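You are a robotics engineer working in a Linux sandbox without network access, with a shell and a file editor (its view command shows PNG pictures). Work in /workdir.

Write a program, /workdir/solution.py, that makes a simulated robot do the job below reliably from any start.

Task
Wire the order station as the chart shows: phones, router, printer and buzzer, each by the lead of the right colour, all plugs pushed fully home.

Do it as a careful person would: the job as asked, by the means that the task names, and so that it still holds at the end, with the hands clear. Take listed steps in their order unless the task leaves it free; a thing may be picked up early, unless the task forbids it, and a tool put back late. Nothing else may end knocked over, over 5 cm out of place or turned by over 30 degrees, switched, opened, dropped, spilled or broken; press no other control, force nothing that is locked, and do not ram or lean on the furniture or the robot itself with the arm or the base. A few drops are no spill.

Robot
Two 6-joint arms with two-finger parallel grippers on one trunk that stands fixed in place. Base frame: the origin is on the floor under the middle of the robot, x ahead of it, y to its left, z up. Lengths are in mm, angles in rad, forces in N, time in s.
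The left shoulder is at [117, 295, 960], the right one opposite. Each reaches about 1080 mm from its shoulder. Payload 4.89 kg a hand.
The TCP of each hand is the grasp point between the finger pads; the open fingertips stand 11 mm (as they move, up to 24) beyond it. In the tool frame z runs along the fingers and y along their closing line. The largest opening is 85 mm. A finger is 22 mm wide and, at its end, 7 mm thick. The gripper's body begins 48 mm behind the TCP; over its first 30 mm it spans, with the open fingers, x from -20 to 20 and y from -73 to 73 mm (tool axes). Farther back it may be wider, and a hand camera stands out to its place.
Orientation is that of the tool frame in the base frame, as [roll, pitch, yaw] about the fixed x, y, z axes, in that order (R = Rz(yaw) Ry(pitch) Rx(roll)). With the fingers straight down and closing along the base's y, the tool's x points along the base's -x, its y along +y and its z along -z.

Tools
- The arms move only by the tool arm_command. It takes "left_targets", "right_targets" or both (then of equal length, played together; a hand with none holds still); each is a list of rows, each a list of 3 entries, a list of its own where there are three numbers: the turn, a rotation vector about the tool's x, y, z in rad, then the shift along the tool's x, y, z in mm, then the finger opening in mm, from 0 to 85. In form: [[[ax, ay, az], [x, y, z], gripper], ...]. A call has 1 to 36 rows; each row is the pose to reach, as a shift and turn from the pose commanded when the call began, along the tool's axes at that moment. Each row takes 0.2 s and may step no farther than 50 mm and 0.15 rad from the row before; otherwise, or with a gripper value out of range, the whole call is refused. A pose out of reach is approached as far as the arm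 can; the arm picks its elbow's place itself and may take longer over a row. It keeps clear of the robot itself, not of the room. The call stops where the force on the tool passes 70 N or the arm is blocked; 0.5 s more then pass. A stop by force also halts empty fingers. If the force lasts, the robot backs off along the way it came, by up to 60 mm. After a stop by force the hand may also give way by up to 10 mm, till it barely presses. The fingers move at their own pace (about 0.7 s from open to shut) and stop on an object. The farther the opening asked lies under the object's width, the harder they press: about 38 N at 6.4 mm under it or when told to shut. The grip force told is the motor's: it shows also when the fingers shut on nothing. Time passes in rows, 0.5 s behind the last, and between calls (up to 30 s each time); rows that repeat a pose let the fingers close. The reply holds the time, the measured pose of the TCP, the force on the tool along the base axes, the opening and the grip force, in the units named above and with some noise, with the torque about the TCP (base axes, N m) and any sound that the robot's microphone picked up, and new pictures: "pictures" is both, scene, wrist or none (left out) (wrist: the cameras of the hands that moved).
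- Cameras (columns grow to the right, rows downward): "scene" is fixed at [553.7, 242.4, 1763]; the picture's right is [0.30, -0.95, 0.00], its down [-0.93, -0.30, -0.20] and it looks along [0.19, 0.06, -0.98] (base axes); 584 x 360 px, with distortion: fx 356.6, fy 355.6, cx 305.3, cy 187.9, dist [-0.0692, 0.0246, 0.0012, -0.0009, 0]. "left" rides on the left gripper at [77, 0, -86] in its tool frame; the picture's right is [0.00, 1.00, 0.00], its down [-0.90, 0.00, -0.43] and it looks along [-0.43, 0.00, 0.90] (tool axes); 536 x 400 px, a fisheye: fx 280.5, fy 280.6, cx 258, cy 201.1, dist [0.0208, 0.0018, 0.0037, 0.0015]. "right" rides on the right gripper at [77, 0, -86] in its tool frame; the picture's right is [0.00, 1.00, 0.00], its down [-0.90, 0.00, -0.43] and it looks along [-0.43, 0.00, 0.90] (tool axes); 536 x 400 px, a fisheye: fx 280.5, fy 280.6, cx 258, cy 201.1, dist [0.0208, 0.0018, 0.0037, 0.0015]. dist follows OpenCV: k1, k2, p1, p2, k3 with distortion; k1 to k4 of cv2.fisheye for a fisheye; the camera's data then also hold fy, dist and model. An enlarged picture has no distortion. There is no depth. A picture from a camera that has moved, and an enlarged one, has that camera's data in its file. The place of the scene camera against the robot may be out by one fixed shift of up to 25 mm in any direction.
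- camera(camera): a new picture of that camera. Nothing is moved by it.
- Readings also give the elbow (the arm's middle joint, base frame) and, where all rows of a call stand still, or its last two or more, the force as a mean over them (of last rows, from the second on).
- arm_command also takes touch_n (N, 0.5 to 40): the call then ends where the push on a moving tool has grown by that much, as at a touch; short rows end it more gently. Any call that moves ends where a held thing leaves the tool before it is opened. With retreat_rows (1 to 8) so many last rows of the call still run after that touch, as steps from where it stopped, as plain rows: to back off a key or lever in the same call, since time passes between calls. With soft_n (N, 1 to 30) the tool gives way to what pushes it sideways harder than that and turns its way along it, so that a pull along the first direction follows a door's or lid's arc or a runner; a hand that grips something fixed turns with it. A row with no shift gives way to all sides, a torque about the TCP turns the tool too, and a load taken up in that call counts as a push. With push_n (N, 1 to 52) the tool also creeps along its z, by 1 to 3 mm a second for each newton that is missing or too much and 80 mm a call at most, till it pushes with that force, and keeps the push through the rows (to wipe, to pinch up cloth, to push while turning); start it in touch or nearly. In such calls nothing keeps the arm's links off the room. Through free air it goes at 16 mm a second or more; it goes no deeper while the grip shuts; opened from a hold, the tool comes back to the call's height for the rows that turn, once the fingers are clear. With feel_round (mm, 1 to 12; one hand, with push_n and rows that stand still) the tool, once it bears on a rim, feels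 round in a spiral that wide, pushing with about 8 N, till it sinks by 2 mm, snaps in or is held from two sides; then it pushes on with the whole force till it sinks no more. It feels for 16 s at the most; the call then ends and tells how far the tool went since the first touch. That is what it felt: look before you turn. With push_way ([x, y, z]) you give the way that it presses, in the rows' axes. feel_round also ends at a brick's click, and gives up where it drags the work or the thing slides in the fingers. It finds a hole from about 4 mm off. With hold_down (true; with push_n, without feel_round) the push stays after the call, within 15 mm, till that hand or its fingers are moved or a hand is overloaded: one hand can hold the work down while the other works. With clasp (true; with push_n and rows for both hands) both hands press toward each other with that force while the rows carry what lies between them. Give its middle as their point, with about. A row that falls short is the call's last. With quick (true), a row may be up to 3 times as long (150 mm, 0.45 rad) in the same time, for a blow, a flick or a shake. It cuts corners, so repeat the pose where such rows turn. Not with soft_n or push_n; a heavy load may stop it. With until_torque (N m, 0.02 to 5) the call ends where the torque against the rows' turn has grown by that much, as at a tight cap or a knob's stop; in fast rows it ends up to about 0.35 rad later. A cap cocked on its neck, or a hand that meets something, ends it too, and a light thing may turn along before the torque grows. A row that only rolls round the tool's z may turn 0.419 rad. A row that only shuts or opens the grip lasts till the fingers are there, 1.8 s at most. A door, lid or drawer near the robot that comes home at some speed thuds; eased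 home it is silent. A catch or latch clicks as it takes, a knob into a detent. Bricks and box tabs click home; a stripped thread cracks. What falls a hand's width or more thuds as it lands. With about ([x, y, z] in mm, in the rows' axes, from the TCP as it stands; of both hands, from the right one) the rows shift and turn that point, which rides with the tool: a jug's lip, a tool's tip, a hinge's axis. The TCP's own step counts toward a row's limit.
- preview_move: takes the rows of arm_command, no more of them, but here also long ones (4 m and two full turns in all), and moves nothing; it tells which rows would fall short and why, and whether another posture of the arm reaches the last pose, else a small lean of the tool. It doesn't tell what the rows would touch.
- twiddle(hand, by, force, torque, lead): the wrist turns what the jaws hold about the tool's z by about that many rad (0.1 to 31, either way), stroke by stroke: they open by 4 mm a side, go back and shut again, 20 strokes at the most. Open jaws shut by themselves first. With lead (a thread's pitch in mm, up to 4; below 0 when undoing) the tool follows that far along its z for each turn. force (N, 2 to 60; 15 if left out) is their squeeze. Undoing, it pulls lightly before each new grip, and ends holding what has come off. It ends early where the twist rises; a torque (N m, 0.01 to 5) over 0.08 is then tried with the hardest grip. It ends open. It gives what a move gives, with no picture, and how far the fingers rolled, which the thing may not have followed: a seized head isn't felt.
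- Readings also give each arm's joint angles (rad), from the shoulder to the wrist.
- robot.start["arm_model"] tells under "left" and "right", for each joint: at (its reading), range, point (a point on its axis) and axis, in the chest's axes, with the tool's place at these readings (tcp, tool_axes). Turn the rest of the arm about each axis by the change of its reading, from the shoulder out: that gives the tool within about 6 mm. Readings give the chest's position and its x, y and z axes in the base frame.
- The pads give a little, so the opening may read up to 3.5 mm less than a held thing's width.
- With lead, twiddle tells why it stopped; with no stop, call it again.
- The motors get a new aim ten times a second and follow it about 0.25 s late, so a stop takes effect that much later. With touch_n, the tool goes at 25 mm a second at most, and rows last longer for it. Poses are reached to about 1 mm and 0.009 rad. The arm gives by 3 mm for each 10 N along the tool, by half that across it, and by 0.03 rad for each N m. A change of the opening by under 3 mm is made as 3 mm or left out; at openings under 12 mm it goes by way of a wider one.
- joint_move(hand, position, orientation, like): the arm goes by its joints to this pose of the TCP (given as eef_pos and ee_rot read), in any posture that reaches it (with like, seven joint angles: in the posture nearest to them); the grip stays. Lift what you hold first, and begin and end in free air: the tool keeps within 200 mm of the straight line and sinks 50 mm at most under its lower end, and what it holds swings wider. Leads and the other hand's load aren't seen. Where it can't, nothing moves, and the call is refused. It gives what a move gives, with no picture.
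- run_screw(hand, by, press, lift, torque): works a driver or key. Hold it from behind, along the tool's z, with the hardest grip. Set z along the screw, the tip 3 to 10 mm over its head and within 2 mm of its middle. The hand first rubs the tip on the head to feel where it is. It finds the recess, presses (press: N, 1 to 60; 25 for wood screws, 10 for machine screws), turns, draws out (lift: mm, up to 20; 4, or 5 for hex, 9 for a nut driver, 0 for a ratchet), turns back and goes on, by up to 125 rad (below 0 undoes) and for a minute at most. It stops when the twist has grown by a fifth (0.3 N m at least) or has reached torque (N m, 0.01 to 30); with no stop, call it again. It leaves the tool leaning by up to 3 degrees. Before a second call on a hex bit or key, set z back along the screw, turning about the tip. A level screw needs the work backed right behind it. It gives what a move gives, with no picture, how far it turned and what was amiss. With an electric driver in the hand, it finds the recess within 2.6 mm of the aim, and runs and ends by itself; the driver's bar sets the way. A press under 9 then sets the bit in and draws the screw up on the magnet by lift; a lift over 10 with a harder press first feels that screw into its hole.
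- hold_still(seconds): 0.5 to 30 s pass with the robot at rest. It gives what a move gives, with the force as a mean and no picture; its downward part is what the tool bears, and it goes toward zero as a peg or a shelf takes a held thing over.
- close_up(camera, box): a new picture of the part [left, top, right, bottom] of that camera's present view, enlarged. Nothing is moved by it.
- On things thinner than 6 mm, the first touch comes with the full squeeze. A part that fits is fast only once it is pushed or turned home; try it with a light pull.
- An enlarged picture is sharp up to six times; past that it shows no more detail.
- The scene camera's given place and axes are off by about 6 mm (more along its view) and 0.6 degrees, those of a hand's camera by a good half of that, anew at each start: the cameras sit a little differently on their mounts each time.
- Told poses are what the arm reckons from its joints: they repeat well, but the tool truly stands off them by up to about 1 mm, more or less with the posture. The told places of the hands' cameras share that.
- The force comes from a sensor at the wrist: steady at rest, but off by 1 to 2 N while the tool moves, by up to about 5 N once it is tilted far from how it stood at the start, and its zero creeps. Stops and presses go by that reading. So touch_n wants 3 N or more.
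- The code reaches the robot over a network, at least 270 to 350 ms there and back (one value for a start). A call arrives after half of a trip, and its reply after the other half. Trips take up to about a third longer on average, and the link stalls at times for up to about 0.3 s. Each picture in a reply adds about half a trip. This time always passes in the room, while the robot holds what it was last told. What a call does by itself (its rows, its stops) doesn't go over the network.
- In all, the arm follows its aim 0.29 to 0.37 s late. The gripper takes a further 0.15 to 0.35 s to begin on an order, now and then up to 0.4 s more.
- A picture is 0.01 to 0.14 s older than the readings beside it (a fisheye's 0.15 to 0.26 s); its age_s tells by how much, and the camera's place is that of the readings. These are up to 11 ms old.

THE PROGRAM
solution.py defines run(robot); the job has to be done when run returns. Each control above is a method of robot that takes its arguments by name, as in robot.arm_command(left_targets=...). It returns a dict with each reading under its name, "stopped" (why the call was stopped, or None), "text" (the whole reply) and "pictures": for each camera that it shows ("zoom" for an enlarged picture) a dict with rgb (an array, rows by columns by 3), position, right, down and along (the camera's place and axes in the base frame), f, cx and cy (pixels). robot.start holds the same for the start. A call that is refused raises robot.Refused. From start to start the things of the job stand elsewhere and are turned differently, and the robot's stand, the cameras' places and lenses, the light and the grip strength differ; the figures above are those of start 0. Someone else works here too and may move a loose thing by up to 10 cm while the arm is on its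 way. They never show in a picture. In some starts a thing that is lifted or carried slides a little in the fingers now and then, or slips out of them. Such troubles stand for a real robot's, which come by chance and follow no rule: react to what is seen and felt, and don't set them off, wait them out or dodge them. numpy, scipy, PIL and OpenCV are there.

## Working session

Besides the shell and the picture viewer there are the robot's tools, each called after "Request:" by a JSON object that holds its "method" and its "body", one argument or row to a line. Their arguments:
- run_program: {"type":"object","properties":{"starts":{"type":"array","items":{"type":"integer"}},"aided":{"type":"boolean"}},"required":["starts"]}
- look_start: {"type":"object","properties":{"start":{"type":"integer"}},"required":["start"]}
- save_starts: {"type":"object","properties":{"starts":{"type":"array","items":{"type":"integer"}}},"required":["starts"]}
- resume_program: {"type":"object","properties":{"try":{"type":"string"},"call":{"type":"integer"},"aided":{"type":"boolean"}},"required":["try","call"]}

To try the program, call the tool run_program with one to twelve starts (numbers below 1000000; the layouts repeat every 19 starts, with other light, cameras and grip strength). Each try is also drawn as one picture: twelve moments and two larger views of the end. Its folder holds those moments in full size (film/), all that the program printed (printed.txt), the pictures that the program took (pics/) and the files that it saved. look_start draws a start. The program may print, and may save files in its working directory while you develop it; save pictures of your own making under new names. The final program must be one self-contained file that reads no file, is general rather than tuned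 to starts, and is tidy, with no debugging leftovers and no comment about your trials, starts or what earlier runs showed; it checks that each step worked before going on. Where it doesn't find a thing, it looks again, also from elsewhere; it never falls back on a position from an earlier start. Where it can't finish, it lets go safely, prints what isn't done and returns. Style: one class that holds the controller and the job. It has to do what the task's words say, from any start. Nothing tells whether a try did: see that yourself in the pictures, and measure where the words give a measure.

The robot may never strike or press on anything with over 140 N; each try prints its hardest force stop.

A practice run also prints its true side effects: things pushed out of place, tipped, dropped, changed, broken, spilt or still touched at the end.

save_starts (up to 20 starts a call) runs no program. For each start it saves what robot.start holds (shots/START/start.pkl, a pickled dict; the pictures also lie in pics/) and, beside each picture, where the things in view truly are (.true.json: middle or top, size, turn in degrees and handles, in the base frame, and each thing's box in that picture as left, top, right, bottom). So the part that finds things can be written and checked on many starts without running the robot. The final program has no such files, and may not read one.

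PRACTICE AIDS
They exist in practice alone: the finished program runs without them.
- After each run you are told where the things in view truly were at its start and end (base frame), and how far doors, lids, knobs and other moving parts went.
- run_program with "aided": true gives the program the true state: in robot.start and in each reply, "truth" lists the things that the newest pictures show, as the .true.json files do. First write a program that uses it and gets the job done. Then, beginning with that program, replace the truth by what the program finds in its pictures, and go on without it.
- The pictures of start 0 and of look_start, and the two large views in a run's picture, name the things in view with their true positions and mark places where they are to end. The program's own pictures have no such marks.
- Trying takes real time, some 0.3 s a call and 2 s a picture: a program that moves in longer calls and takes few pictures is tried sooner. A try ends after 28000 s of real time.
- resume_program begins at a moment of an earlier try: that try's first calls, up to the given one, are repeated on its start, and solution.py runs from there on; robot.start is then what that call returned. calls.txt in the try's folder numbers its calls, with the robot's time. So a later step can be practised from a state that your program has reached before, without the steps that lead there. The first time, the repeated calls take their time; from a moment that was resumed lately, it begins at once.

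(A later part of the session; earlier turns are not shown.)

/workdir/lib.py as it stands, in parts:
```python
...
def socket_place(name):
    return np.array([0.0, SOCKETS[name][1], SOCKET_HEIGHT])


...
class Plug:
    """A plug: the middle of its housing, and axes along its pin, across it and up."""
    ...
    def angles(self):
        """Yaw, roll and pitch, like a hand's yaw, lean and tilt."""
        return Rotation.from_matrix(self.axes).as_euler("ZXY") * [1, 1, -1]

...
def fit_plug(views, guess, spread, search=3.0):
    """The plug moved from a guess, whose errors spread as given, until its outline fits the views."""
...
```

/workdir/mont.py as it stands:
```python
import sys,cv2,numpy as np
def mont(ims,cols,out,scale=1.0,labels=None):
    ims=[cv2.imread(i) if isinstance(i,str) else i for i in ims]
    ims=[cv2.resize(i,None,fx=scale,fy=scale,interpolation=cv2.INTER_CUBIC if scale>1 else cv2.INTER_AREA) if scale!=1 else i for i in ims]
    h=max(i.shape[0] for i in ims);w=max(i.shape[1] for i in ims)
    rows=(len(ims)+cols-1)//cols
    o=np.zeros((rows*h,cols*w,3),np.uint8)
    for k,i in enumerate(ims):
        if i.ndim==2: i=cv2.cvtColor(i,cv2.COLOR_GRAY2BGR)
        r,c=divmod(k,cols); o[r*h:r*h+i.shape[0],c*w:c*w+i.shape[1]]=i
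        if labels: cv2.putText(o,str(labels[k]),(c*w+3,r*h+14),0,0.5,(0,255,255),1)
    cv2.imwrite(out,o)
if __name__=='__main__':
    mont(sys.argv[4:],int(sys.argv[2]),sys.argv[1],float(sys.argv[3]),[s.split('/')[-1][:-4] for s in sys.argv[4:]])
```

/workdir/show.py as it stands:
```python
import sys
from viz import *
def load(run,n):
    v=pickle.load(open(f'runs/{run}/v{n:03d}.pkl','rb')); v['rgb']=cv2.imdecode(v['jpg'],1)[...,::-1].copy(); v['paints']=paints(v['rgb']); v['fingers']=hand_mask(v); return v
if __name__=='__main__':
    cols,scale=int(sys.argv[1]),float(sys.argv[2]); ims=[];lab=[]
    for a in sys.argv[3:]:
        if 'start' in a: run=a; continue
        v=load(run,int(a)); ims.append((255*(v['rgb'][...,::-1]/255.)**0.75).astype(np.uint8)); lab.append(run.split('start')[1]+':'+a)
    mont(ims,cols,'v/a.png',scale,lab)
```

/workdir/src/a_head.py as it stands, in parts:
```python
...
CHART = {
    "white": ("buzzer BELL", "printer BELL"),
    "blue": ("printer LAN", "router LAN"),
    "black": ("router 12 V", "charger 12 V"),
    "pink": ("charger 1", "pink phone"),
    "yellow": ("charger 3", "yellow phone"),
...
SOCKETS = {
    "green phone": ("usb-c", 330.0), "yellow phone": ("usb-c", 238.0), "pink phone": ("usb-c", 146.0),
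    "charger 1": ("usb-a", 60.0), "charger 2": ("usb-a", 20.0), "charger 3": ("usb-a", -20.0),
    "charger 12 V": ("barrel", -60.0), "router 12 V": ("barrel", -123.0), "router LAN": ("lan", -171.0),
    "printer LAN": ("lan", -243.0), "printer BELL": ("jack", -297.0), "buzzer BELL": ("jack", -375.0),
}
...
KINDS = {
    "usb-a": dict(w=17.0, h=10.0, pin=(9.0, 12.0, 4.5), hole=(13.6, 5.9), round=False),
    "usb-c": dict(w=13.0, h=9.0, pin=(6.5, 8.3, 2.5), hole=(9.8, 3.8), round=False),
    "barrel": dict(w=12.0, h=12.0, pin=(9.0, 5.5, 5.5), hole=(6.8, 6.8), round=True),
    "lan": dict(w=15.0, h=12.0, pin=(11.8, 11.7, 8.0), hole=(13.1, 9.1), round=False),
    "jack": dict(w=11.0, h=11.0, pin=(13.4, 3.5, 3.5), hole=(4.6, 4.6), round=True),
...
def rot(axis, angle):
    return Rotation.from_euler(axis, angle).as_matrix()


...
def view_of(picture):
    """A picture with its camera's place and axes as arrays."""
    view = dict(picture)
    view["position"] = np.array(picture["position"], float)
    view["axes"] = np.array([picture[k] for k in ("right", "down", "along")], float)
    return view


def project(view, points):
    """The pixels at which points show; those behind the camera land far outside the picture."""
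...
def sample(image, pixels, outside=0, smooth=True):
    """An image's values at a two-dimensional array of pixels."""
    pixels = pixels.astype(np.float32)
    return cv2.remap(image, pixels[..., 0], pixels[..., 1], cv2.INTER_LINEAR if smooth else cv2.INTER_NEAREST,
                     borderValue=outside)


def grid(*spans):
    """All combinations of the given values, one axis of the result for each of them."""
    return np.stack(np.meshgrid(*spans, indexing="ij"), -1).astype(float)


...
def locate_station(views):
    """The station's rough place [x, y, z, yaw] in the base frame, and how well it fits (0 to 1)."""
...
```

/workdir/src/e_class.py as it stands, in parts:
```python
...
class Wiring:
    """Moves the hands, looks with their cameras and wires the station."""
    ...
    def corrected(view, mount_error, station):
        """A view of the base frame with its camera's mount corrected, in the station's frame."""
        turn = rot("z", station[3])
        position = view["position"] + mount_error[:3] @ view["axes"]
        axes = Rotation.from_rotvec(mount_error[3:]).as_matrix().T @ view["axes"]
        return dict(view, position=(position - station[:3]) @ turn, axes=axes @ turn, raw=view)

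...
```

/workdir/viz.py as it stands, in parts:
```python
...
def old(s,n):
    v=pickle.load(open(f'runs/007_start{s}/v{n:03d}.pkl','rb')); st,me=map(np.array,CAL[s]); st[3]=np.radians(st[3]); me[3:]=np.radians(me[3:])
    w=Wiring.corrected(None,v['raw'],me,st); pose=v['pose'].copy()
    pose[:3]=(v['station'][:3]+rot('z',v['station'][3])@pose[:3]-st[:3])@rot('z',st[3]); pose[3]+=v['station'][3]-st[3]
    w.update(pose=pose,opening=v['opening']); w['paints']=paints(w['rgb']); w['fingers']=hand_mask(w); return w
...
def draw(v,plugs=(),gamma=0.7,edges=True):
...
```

```bash
cd /workdir; cat > lay.py <<'E'
from viz import *
import json
def layout(s):
    st=pickle.load(open(f'shots/{s}/start.pkl','rb'))
    place,fit=locate_station([view_of(p) for p in st['pictures'].values()])
    T={}
    for cam in ('scene','left','right'):
        d=json.load(open(f'shots/{s}/pics/000_{cam}.true.json'))
        for t in d['things']:
            if 'plug' in t['name']: T[(t['name'].split()[0],tuple(t['centre']))]=t
    return st,place,T
if __name__=='__main__':
  out={}
  for s in range(19):
    st,place,T=layout(s); row=[]
    for c in CHART:
        ps=sorted([(((np.array(k[1])-place[:3])@rot('z',place[3])),t) for k,t in T.items() if k[0]==c],key=lambda a:-a[0][0])
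        row.append(c[:3]+' '+' '.join(f"({p[0]:.0f},{p[1]:.0f}{'A' if t['size'][0]==17 else 'C' if t['size'][0]==13 else ''})" for p,t in ps)+(f" {90-ps[0][1]['yaw']-np.degrees(place[3]):.0f}°" if ps else ''))
    print(s,place[:2].round(),' | '.join(row))
E
python3 lay.py
```

```text
0 [815. 350.] whi  | blu (-42,-254) (-85,-245) 102° | bla (-48,78) (-92,81) 89° | pin (-76,2A) (-114,-15C) 72° | yel (-123,261A) (-166,271C) 104° | gre (-19,288A) (-59,269C) 66°
1 [822. 246.] whi  | blu (-57,-221) (-98,-239) 67° | bla (-120,64) (-163,53) 75° | pin (-35,105A) (-71,79C) 57° | yel (-109,358A) (-151,371C) 109° | gre (-27,278A) (-70,268C) 81°
2 [816. 302.] whi  | blu (-42,-264) (-77,-239) 123° | bla (-134,-52) (-175,-39) 108° | pin (-56,78A) (-99,88C) 104° | yel (-63,423A) (-104,436C) 111° | gre (31,402A) (-8,381C) 63°
3 [811. 393.] whi  | blu (-49,-218) (-92,-212) 101° | bla (-142,14) (-185,26) 107° | pin (-44,-35A) (-88,-31C) 99° | yel (-126,315A) (-169,306C) 82° | gre (-40,390A) (-81,405C) 112°
4 [853. 253.] whi  | blu (-21,-300) (-63,-285) 114° | bla (-109,32) (-150,46) 114° | pin (-24,22A) (-68,25C) 100° | yel (-137,244A) (-177,261C) 120° | gre (-56,372A) (-89,342C) 52°
5 [853. 308.] whi  | blu (-44,-250) (-86,-237) 108° | bla (-16,178) (-58,168) 74° | pin (-47,-43A) (-84,-68C) 58° | yel (-94,350A) (-131,374C) 125° | gre (15,403A) (-28,398C) 85°
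6 [863. 239.] whi  | blu (-48,-276) (-92,-271) 98° | bla (-145,33) (-179,61) 129° | pin (-45,90A) (-88,78C) 77° | yel (-144,232A) (-187,239C) 101° | gre (-14,358A) (-54,340C) 68°
7 [862. 295.] whi  | blu (-49,-280) (-93,-277) 96° | bla (-117,70) (-161,59) 73° | pin (-53,1A) (-97,2C) 95° | yel (-150,263A) (-194,260C) 90° | gre (59,399A) (20,419C) 122°
8 [882. 264.] whi  | blu (-67,-265) (-111,-263) 87° | bla (-162,59) (-205,70) 103° | pin (-85,-48A) (-126,-32C) 112° | yel (-129,384A) (-172,395C) 106° | gre (-25,349A) (-68,359C) 104°
9 [832. 331.] whi  | blu (-59,-278) (-102,-267) 106° | bla (-146,-34) (-186,-17) 113° | pin (-72,70A) (-114,82C) 109° | yel (-111,425A) (-155,428C) 96° | gre (-17,401A) (-60,408C) 100°
10 [826. 286.] whi  | blu (-147,-204) (-191,-193) 106° | bla (-134,-11) (-175,-27) 70° | pin (-69,83A) (-112,92C) 105° | yel (-157,306A) (-200,314C) 103° | gre (-59,336A) (-100,351C) 113°
11 [ 699. -440.] whi  | blu (-55,-226) (-91,-251) 148° | bla (-131,91) (-174,100) 193° | pin (-51,48A) (-95,46C) 181° | yel (-143,324A) (-187,321C) 179° | gre (-14,394A) (-51,417C) 215°
12 [814. 345.] whi  | blu (-41,-239) (-71,-243) 114° | bla (-77,86) (-119,97) 107° | pin (-75,-26A) (-119,-27C) 94° | yel (-137,401A) (-181,391C) 73° | gre (-51,354A) (-93,362C) 98°
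13 [879. 247.] whi  | blu (-119,-216) (-159,-198) 115° | bla (-148,61) (-192,66) 97° | pin (-69,52A) (-113,55C) 97° | yel (-145,336A) (-185,351C) 111° | gre (37,425A) (-0,400C) 57°
14 [ 702. -443.] whi  | blu (-41,-243) (-84,-237) 187° | bla (-39,89) (-75,113) 214° | pin (-43,25A) (-85,11C) 164° | yel (-138,283A) (-180,294C) 197° | gre (15,407A) (-28,412C) 188°
15 [ 716. -442.] whi  | blu (-32,-203) (-74,-217) 163° | bla (-116,82) (-159,77) 176° | pin (-48,-19A) (-85,-43C) 151° | yel (-144,290A) (-189,290C) 184° | gre (-51,357A) (-90,377C) 211°
16 [815. 344.] whi  | blu (-57,-206) (-99,-195) 106° | bla (-130,96) (-174,93) 87° | pin (-50,90A) (-94,82C) 82° | yel (-146,266A) (-182,292C) 128° | gre (-56,345A) (-100,352C) 102°
17 [812. 298.] whi  | blu (-56,-235) (-99,-242) 85° | bla (-105,69) (-145,86) 116° | pin (-43,-31A) (-86,-21C) 107° | yel (-24,382A) (-67,387C) 101° | gre (-52,306A) (-96,314C) 105°
18 [827. 245.] whi  | blu (-74,-194) (-126,-195) 110° | bla (-72,75) (-117,84) 84° | pin (-54,-35A) (-101,-38C) 87° | yel (-59,425A) (-99,441C) 114° | gre (-63,243A) (-107,240C) 88°
```

```bash
cd /workdir; python3 show.py 5 0.6 008_start12 19 20 74 75 77 008_start3 22 23 25 52 53 56 57 58 76 83
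```

```text
(no output)
```

View /workdir/v/a.png

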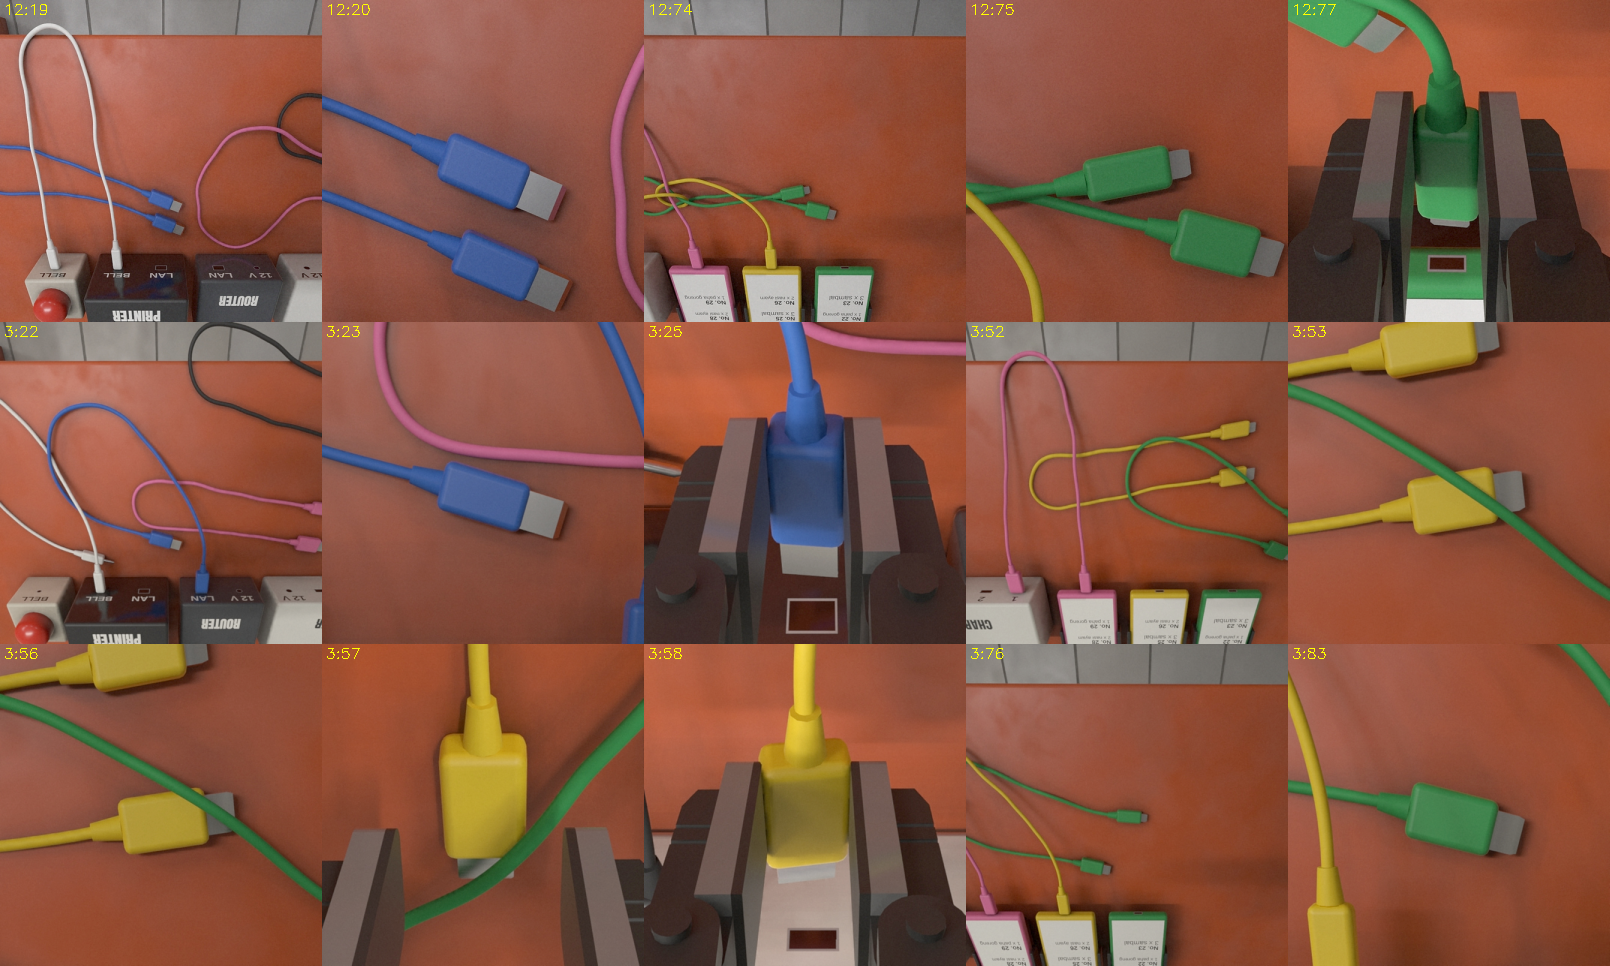

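```bash
cd /workdir; sed -i 's/Wiring.corrected(None,/Wiring.corrected(/' viz.py; cat > t.py <<'E'
from show import *
import re
ims=[];lab=[]
for run in ('008_start12','008_start3'):
    txt=open(f'runs/{run}/log.txt').read()
    for m in re.finditer(r'\[(\d+)\]\s+held (\S+) \[([^\]]*)\] \[([^\]]*)\] (\S+)',txt):
        n,kind=int(m[1]),m[2]
        if KINDS[kind]['round']: continue
        colour=re.findall(r'\](white|blue|black|pink|yellow|green) ',txt[:m.start()])[-1]
        gap=re.findall(r'grip (\S+)',txt[:m.start()])[-1]
        lean=re.findall(r'array\(\[([^\]]*)\]',txt[:m.start()])[-1].split(',')[4]
        v=load(run,n); a=np.radians([float(x) for x in m[4].split()])
        g=Plug(colour,kind,np.array([float(x) for x in m[3].split()]),rot('ZXY',a*[1,1,-1]))
        g.place[1]=v['pose'][1]
        p=fit_plug([v],g,(2,1,0.8,0.15,0.04,0.03),2.0)
        print(run[9:],n,kind,gap,lean.strip(),(p.place-g.place).round(1),np.degrees(p.angles).round(1),round(p.fit,2))
        if (run[9:],n) in (('12',28),('12',77),('3',25),('3',58),('12',34),('12',89),('3',49),('12',22)): ims.append(draw(v,[p]));lab.append(f'{run[9:]}:{n}')
mont(ims,4,'v/a.png',0.75,lab)
E
python3 t.py
```

```text
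12 22 lan 15.2 0. [ 0.  -0.3  0. ] [0.6 0.4 0.3] 0.73
12 28 lan 15.6 -0.12 [ 0.   0.3 -0. ] [2.  5.8 0.1] 0.74
12 34 lan 15.2 0. [ 0.1 -0.4 -0.1] [-0.3  0.5 -0.1] 0.86
12 52 usb-c 13.2 0. [ 0.1 -0.5 -0. ] [ 0.7 -0.6  0. ] 0.81
12 58 usb-a 16.8 0. [ 0.  -0.5 -0. ] [ 0.3 -0.2  0.8] 0.8
12 65 usb-a 17.2 0. [ 0.1 -0.8 -0. ] [0.3 0.5 0. ] 0.8
12 71 usb-c 13.2 0. [-0.1 -0.3  0. ] [ 0.7  0.6 -0.1] 0.86
12 77 usb-c 13.6 -0.12 [-0.1 -0.1  0.1] [1.7 5.6 0.4] 0.83
12 83 usb-a 17.2 0. [-0.  -0.4  0.1] [0.2 0.5 0.2] 0.79
12 89 usb-c 12.8 -0.15 [-0.  -0.6 -0. ] [ 0.4  0.3 -0.7] 0.85
12 95 usb-c 13.2 0. [ 0.  -0.4  0. ] [-0.2 -1.   0.3] 0.88
3 19 lan 14.8 0. [-0.1 -0.2 -0. ] [ 0.3 -1.  -0.2] 0.71
3 25 lan 15.6 -0.12 [-0.2  0.3  0.1] [ 0.8  5.1 -0. ] 0.83
3 43 usb-c 13.3 0. [-0.  -0.1  0.1] [ 0.7 -0.2  0.2] 0.85
3 49 usb-a 17.2 0. [ 0.5 -0.3 -0. ] [-0.3  3.2  0.7] 0.62
3 58 usb-a 17.6 0. [ 0.2 -0.7 -0. ] [-1.  -8.5  0.5] 0.8
3 65 usb-c 12.9 0. [-0.1  0.   0.1] [ 0.2 -0.1  0.3] 0.9
3 73 usb-c 13.3 0. [ 0.1 -0.  -0. ] [ 0.6 -0.7 -1.4] 0.87
3 79 usb-c 13.3 0.03 [-0.1 -0.   0. ] [ 0.4 -1.9  0. ] 0.89
```

View /workdir/v/a.png

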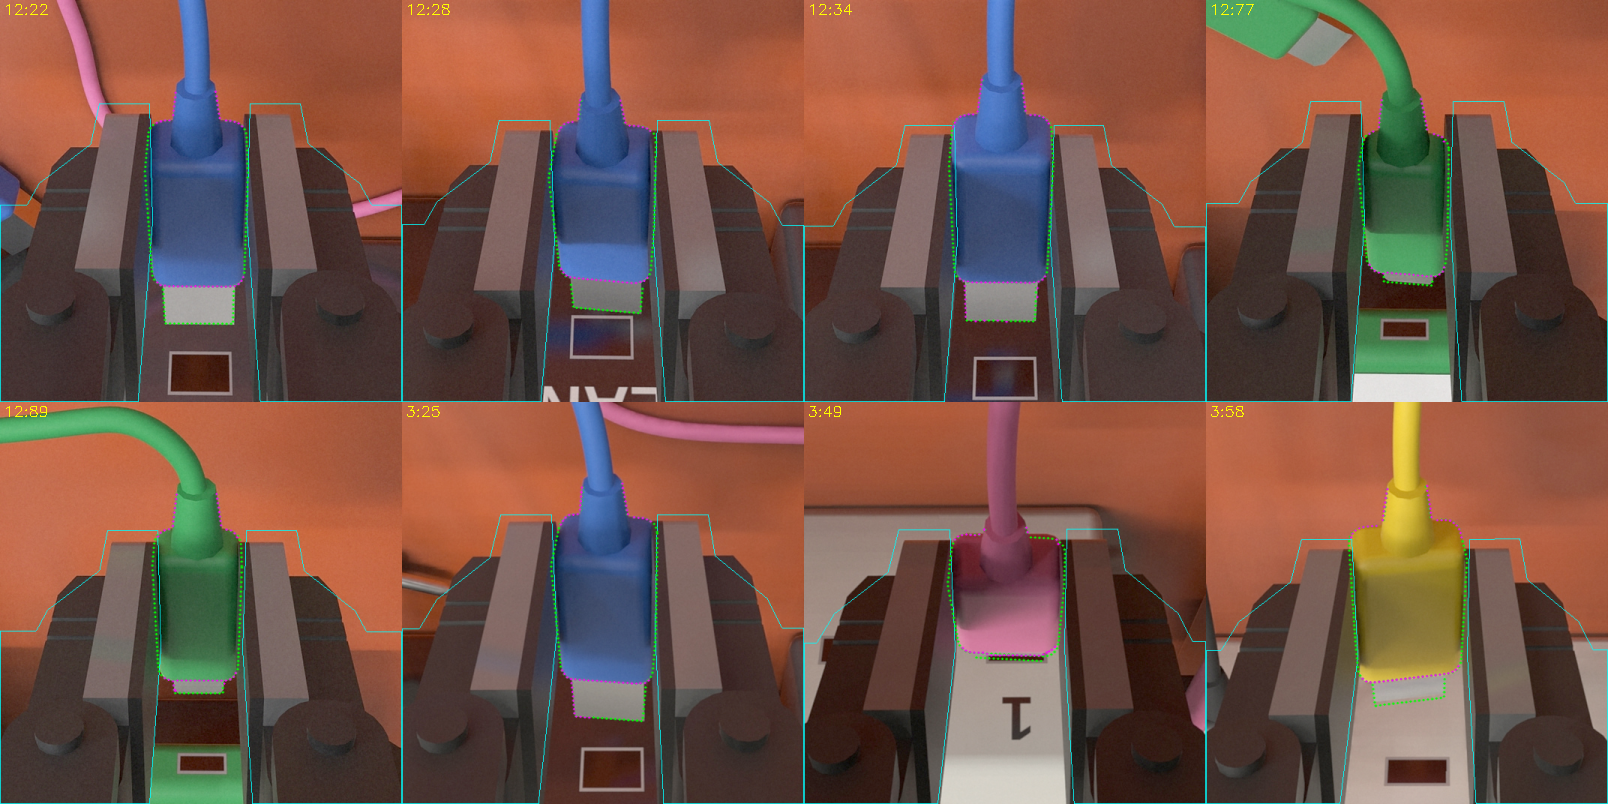

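```bash
cd /workdir; python3 - <<'E'
from viz import *
for s in (11,14,15,30,33,34,1,6,8,13):
    st=pickle.load(open(f'shots/{s}/start.pkl','rb'))
    print(s,[np.round(st[k]).astype(int).tolist() for k in ('left_eef_pos','left_elbow','right_eef_pos','right_elbow')], np.round(st['left_ee_rot'][2],2),np.round(st['right_ee_rot'][2],2))
ims=[cv2.imread(f'shots/{s}/pics/000_scene.png') for s in (11,14)]+[cv2.imread(f'runs/008_start11/film/'+f) for f in sorted(__import__('os').listdir('runs/008_start11/film'))[::11]]
mont(ims,2,'v/a.png',1.0,list('abcd'))
E
```

```text
11 [[559, -43, 1084], [206, 322, 1347], [440, -469, 1109], [-55, -351, 1364]] -3.14 3.14
14 [[472, -46, 1113], [149, 346, 1369], [399, -612, 1056], [-12, -325, 1368]] -3.14 -3.14
15 [[474, -23, 1100], [139, 358, 1373], [474, -570, 1062], [13, -375, 1380]] -3.14 3.14
30 [[559, -41, 1034], [210, 320, 1345], [524, -554, 1076], [45, -402, 1384]] -3.14 -3.14
33 [[560, -30, 1021], [208, 324, 1347], [400, -614, 1076], [-13, -324, 1368]] -3.14 -3.14
34 [[558, -45, 1029], [212, 318, 1343], [426, -602, 1011], [5, -354, 1376]] 3.14 -3.14
1 [[414, 459, 1094], [-78, 337, 1353], [558, -43, 1093], [166, -364, 1368]] -3.14 3.14
6 [[525, 524, 1090], [36, 399, 1384], [552, -95, 1023], [149, -380, 1374]] 3.14 3.14
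8 [[527, 440, 1097], [23, 400, 1383], [553, -92, 1007], [155, -377, 1372]] 3.14 3.14
13 [[482, 363, 1083], [-22, 398, 1377], [553, -95, 1070], [140, -383, 1376]] 3.14 -3.14
```

View /workdir/v/a.png

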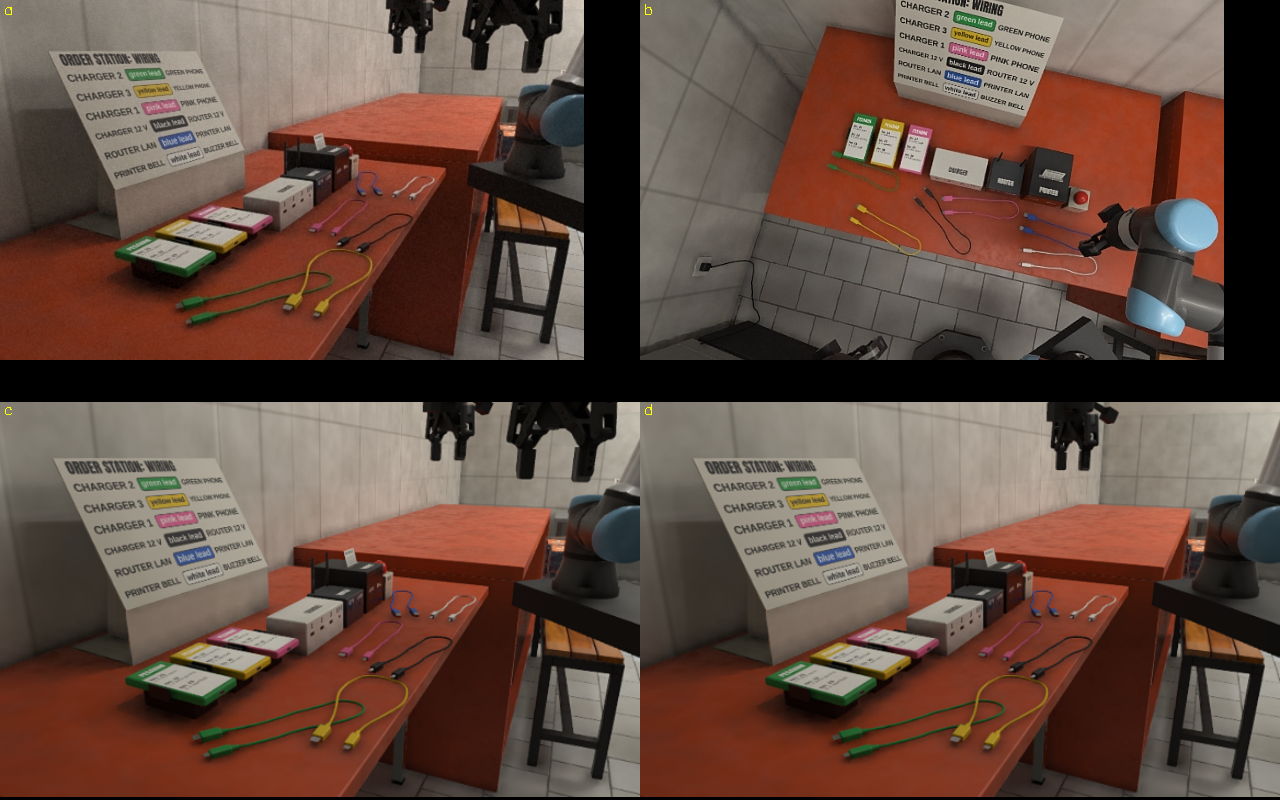

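```bash
cd /workdir; cat > t.py <<'E'
from lay import *
ims=[]
for s in (0,1,4,7,8,13,14,18):
    st,place,T=layout(s); v=Wiring.corrected(view_of(st['pictures']['scene']),np.zeros(6),place)
    xs,ys=np.arange(400,-400,-3.),np.arange(800,-800,-3.)
    im=sample(v['rgb'],project(v,grid(xs,ys,0)[:,:,0]))[...,::-1].copy()
    for y in (600,500,-500,-600): cv2.line(im,(int((800-y)/3),0),(int((800-y)/3),270),(0,255,255),1)
    for x in (0,-250): cv2.line(im,(0,int((400-x)/3)),(540,int((400-x)/3)),(255,255,0),1)
    ims.append(im)
mont(ims,3,'v/a.png',1.0,list(map(str,(0,1,4,7,8,13,14,18))))
from show import load
for run,ns in (('008_start12',(98,99,100)),('008_start3',(84,85,86))):
  for n in ns:
    v=load(run,n)
    for c,ends in CHART.items():
      for name in ends:
        if abs(SOCKETS[name][1]-v['middle'][1])<140:
            g=Plug(c,SOCKETS[name][0],socket_place(name)-[14,0,0],np.eye(3))
            p=fit_plug([v],g,(4,1.5,0.3,0.03,0.03,0.15),4.0)
            print(run[9:],name,name in v['seated'],(p.place-g.place).round(1),np.degrees(p.angles[0]).round(),round(p.fit,2))
E
python3 t.py
```

```text
12 buzzer BELL True [ 1.1  0.2 -0. ] -1.0 0.54
12 printer BELL True [ 1.4 -0.1  0. ] -0.0 0.95
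12 printer LAN True [ 1.7 -0.   0.1] -0.0 0.92
12 router LAN True [1.5 0.3 0. ] 0.0 0.81
12 router 12 V True [ 2.   0.4 -0. ] -0.0 0.43
12 router 12 V True [ 2.6  0.4 -0. ] -2.0 0.4
12 charger 12 V True [ 2.4  0.5 -0. ] 0.0 0.72
12 charger 1 True [ 1.   0.4 -0. ] 1.0 0.86
12 charger 3 True [1.4 0.6 0.1] 1.0 0.89
12 charger 2 True [ 0.5  4.8 -0. ] -12.0 0.76
12 pink phone True [ 2.6  0.5 -0. ] 1.0 0.69
12 yellow phone True [1.4 0.3 0. ] 1.0 0.71
12 green phone False [0. 0. 0.] -0.0 0.0
3 buzzer BELL False [0. 0. 0.] -0.0 0.0
3 printer BELL True [ 1.7 -0.2  0. ] -0.0 0.8
3 printer LAN True [ 2.4 -0.2  0.1] 0.0 0.82
3 router LAN True [1.9 0.2 0.1] -0.0 0.9
3 router 12 V True [ 2.5  0.5 -0. ] 2.0 0.4
3 router 12 V True [3.  0.1 0. ] -1.0 0.4
3 charger 12 V True [ 3.2  0.6 -0. ] 1.0 0.65
3 charger 1 True [ 1.5  0.2 -0. ] 0.0 0.91
3 charger 3 False [0. 0. 0.] -0.0 0.0
3 charger 2 False [0. 0. 0.] -0.0 0.0
3 pink phone True [ 3.6 -0.1  0. ] 2.0 0.69
3 yellow phone True [ 2.7 -0.3  0. ] 1.0 0.7
3 green phone True [2.6 0.2 0. ] 0.0 0.86
```

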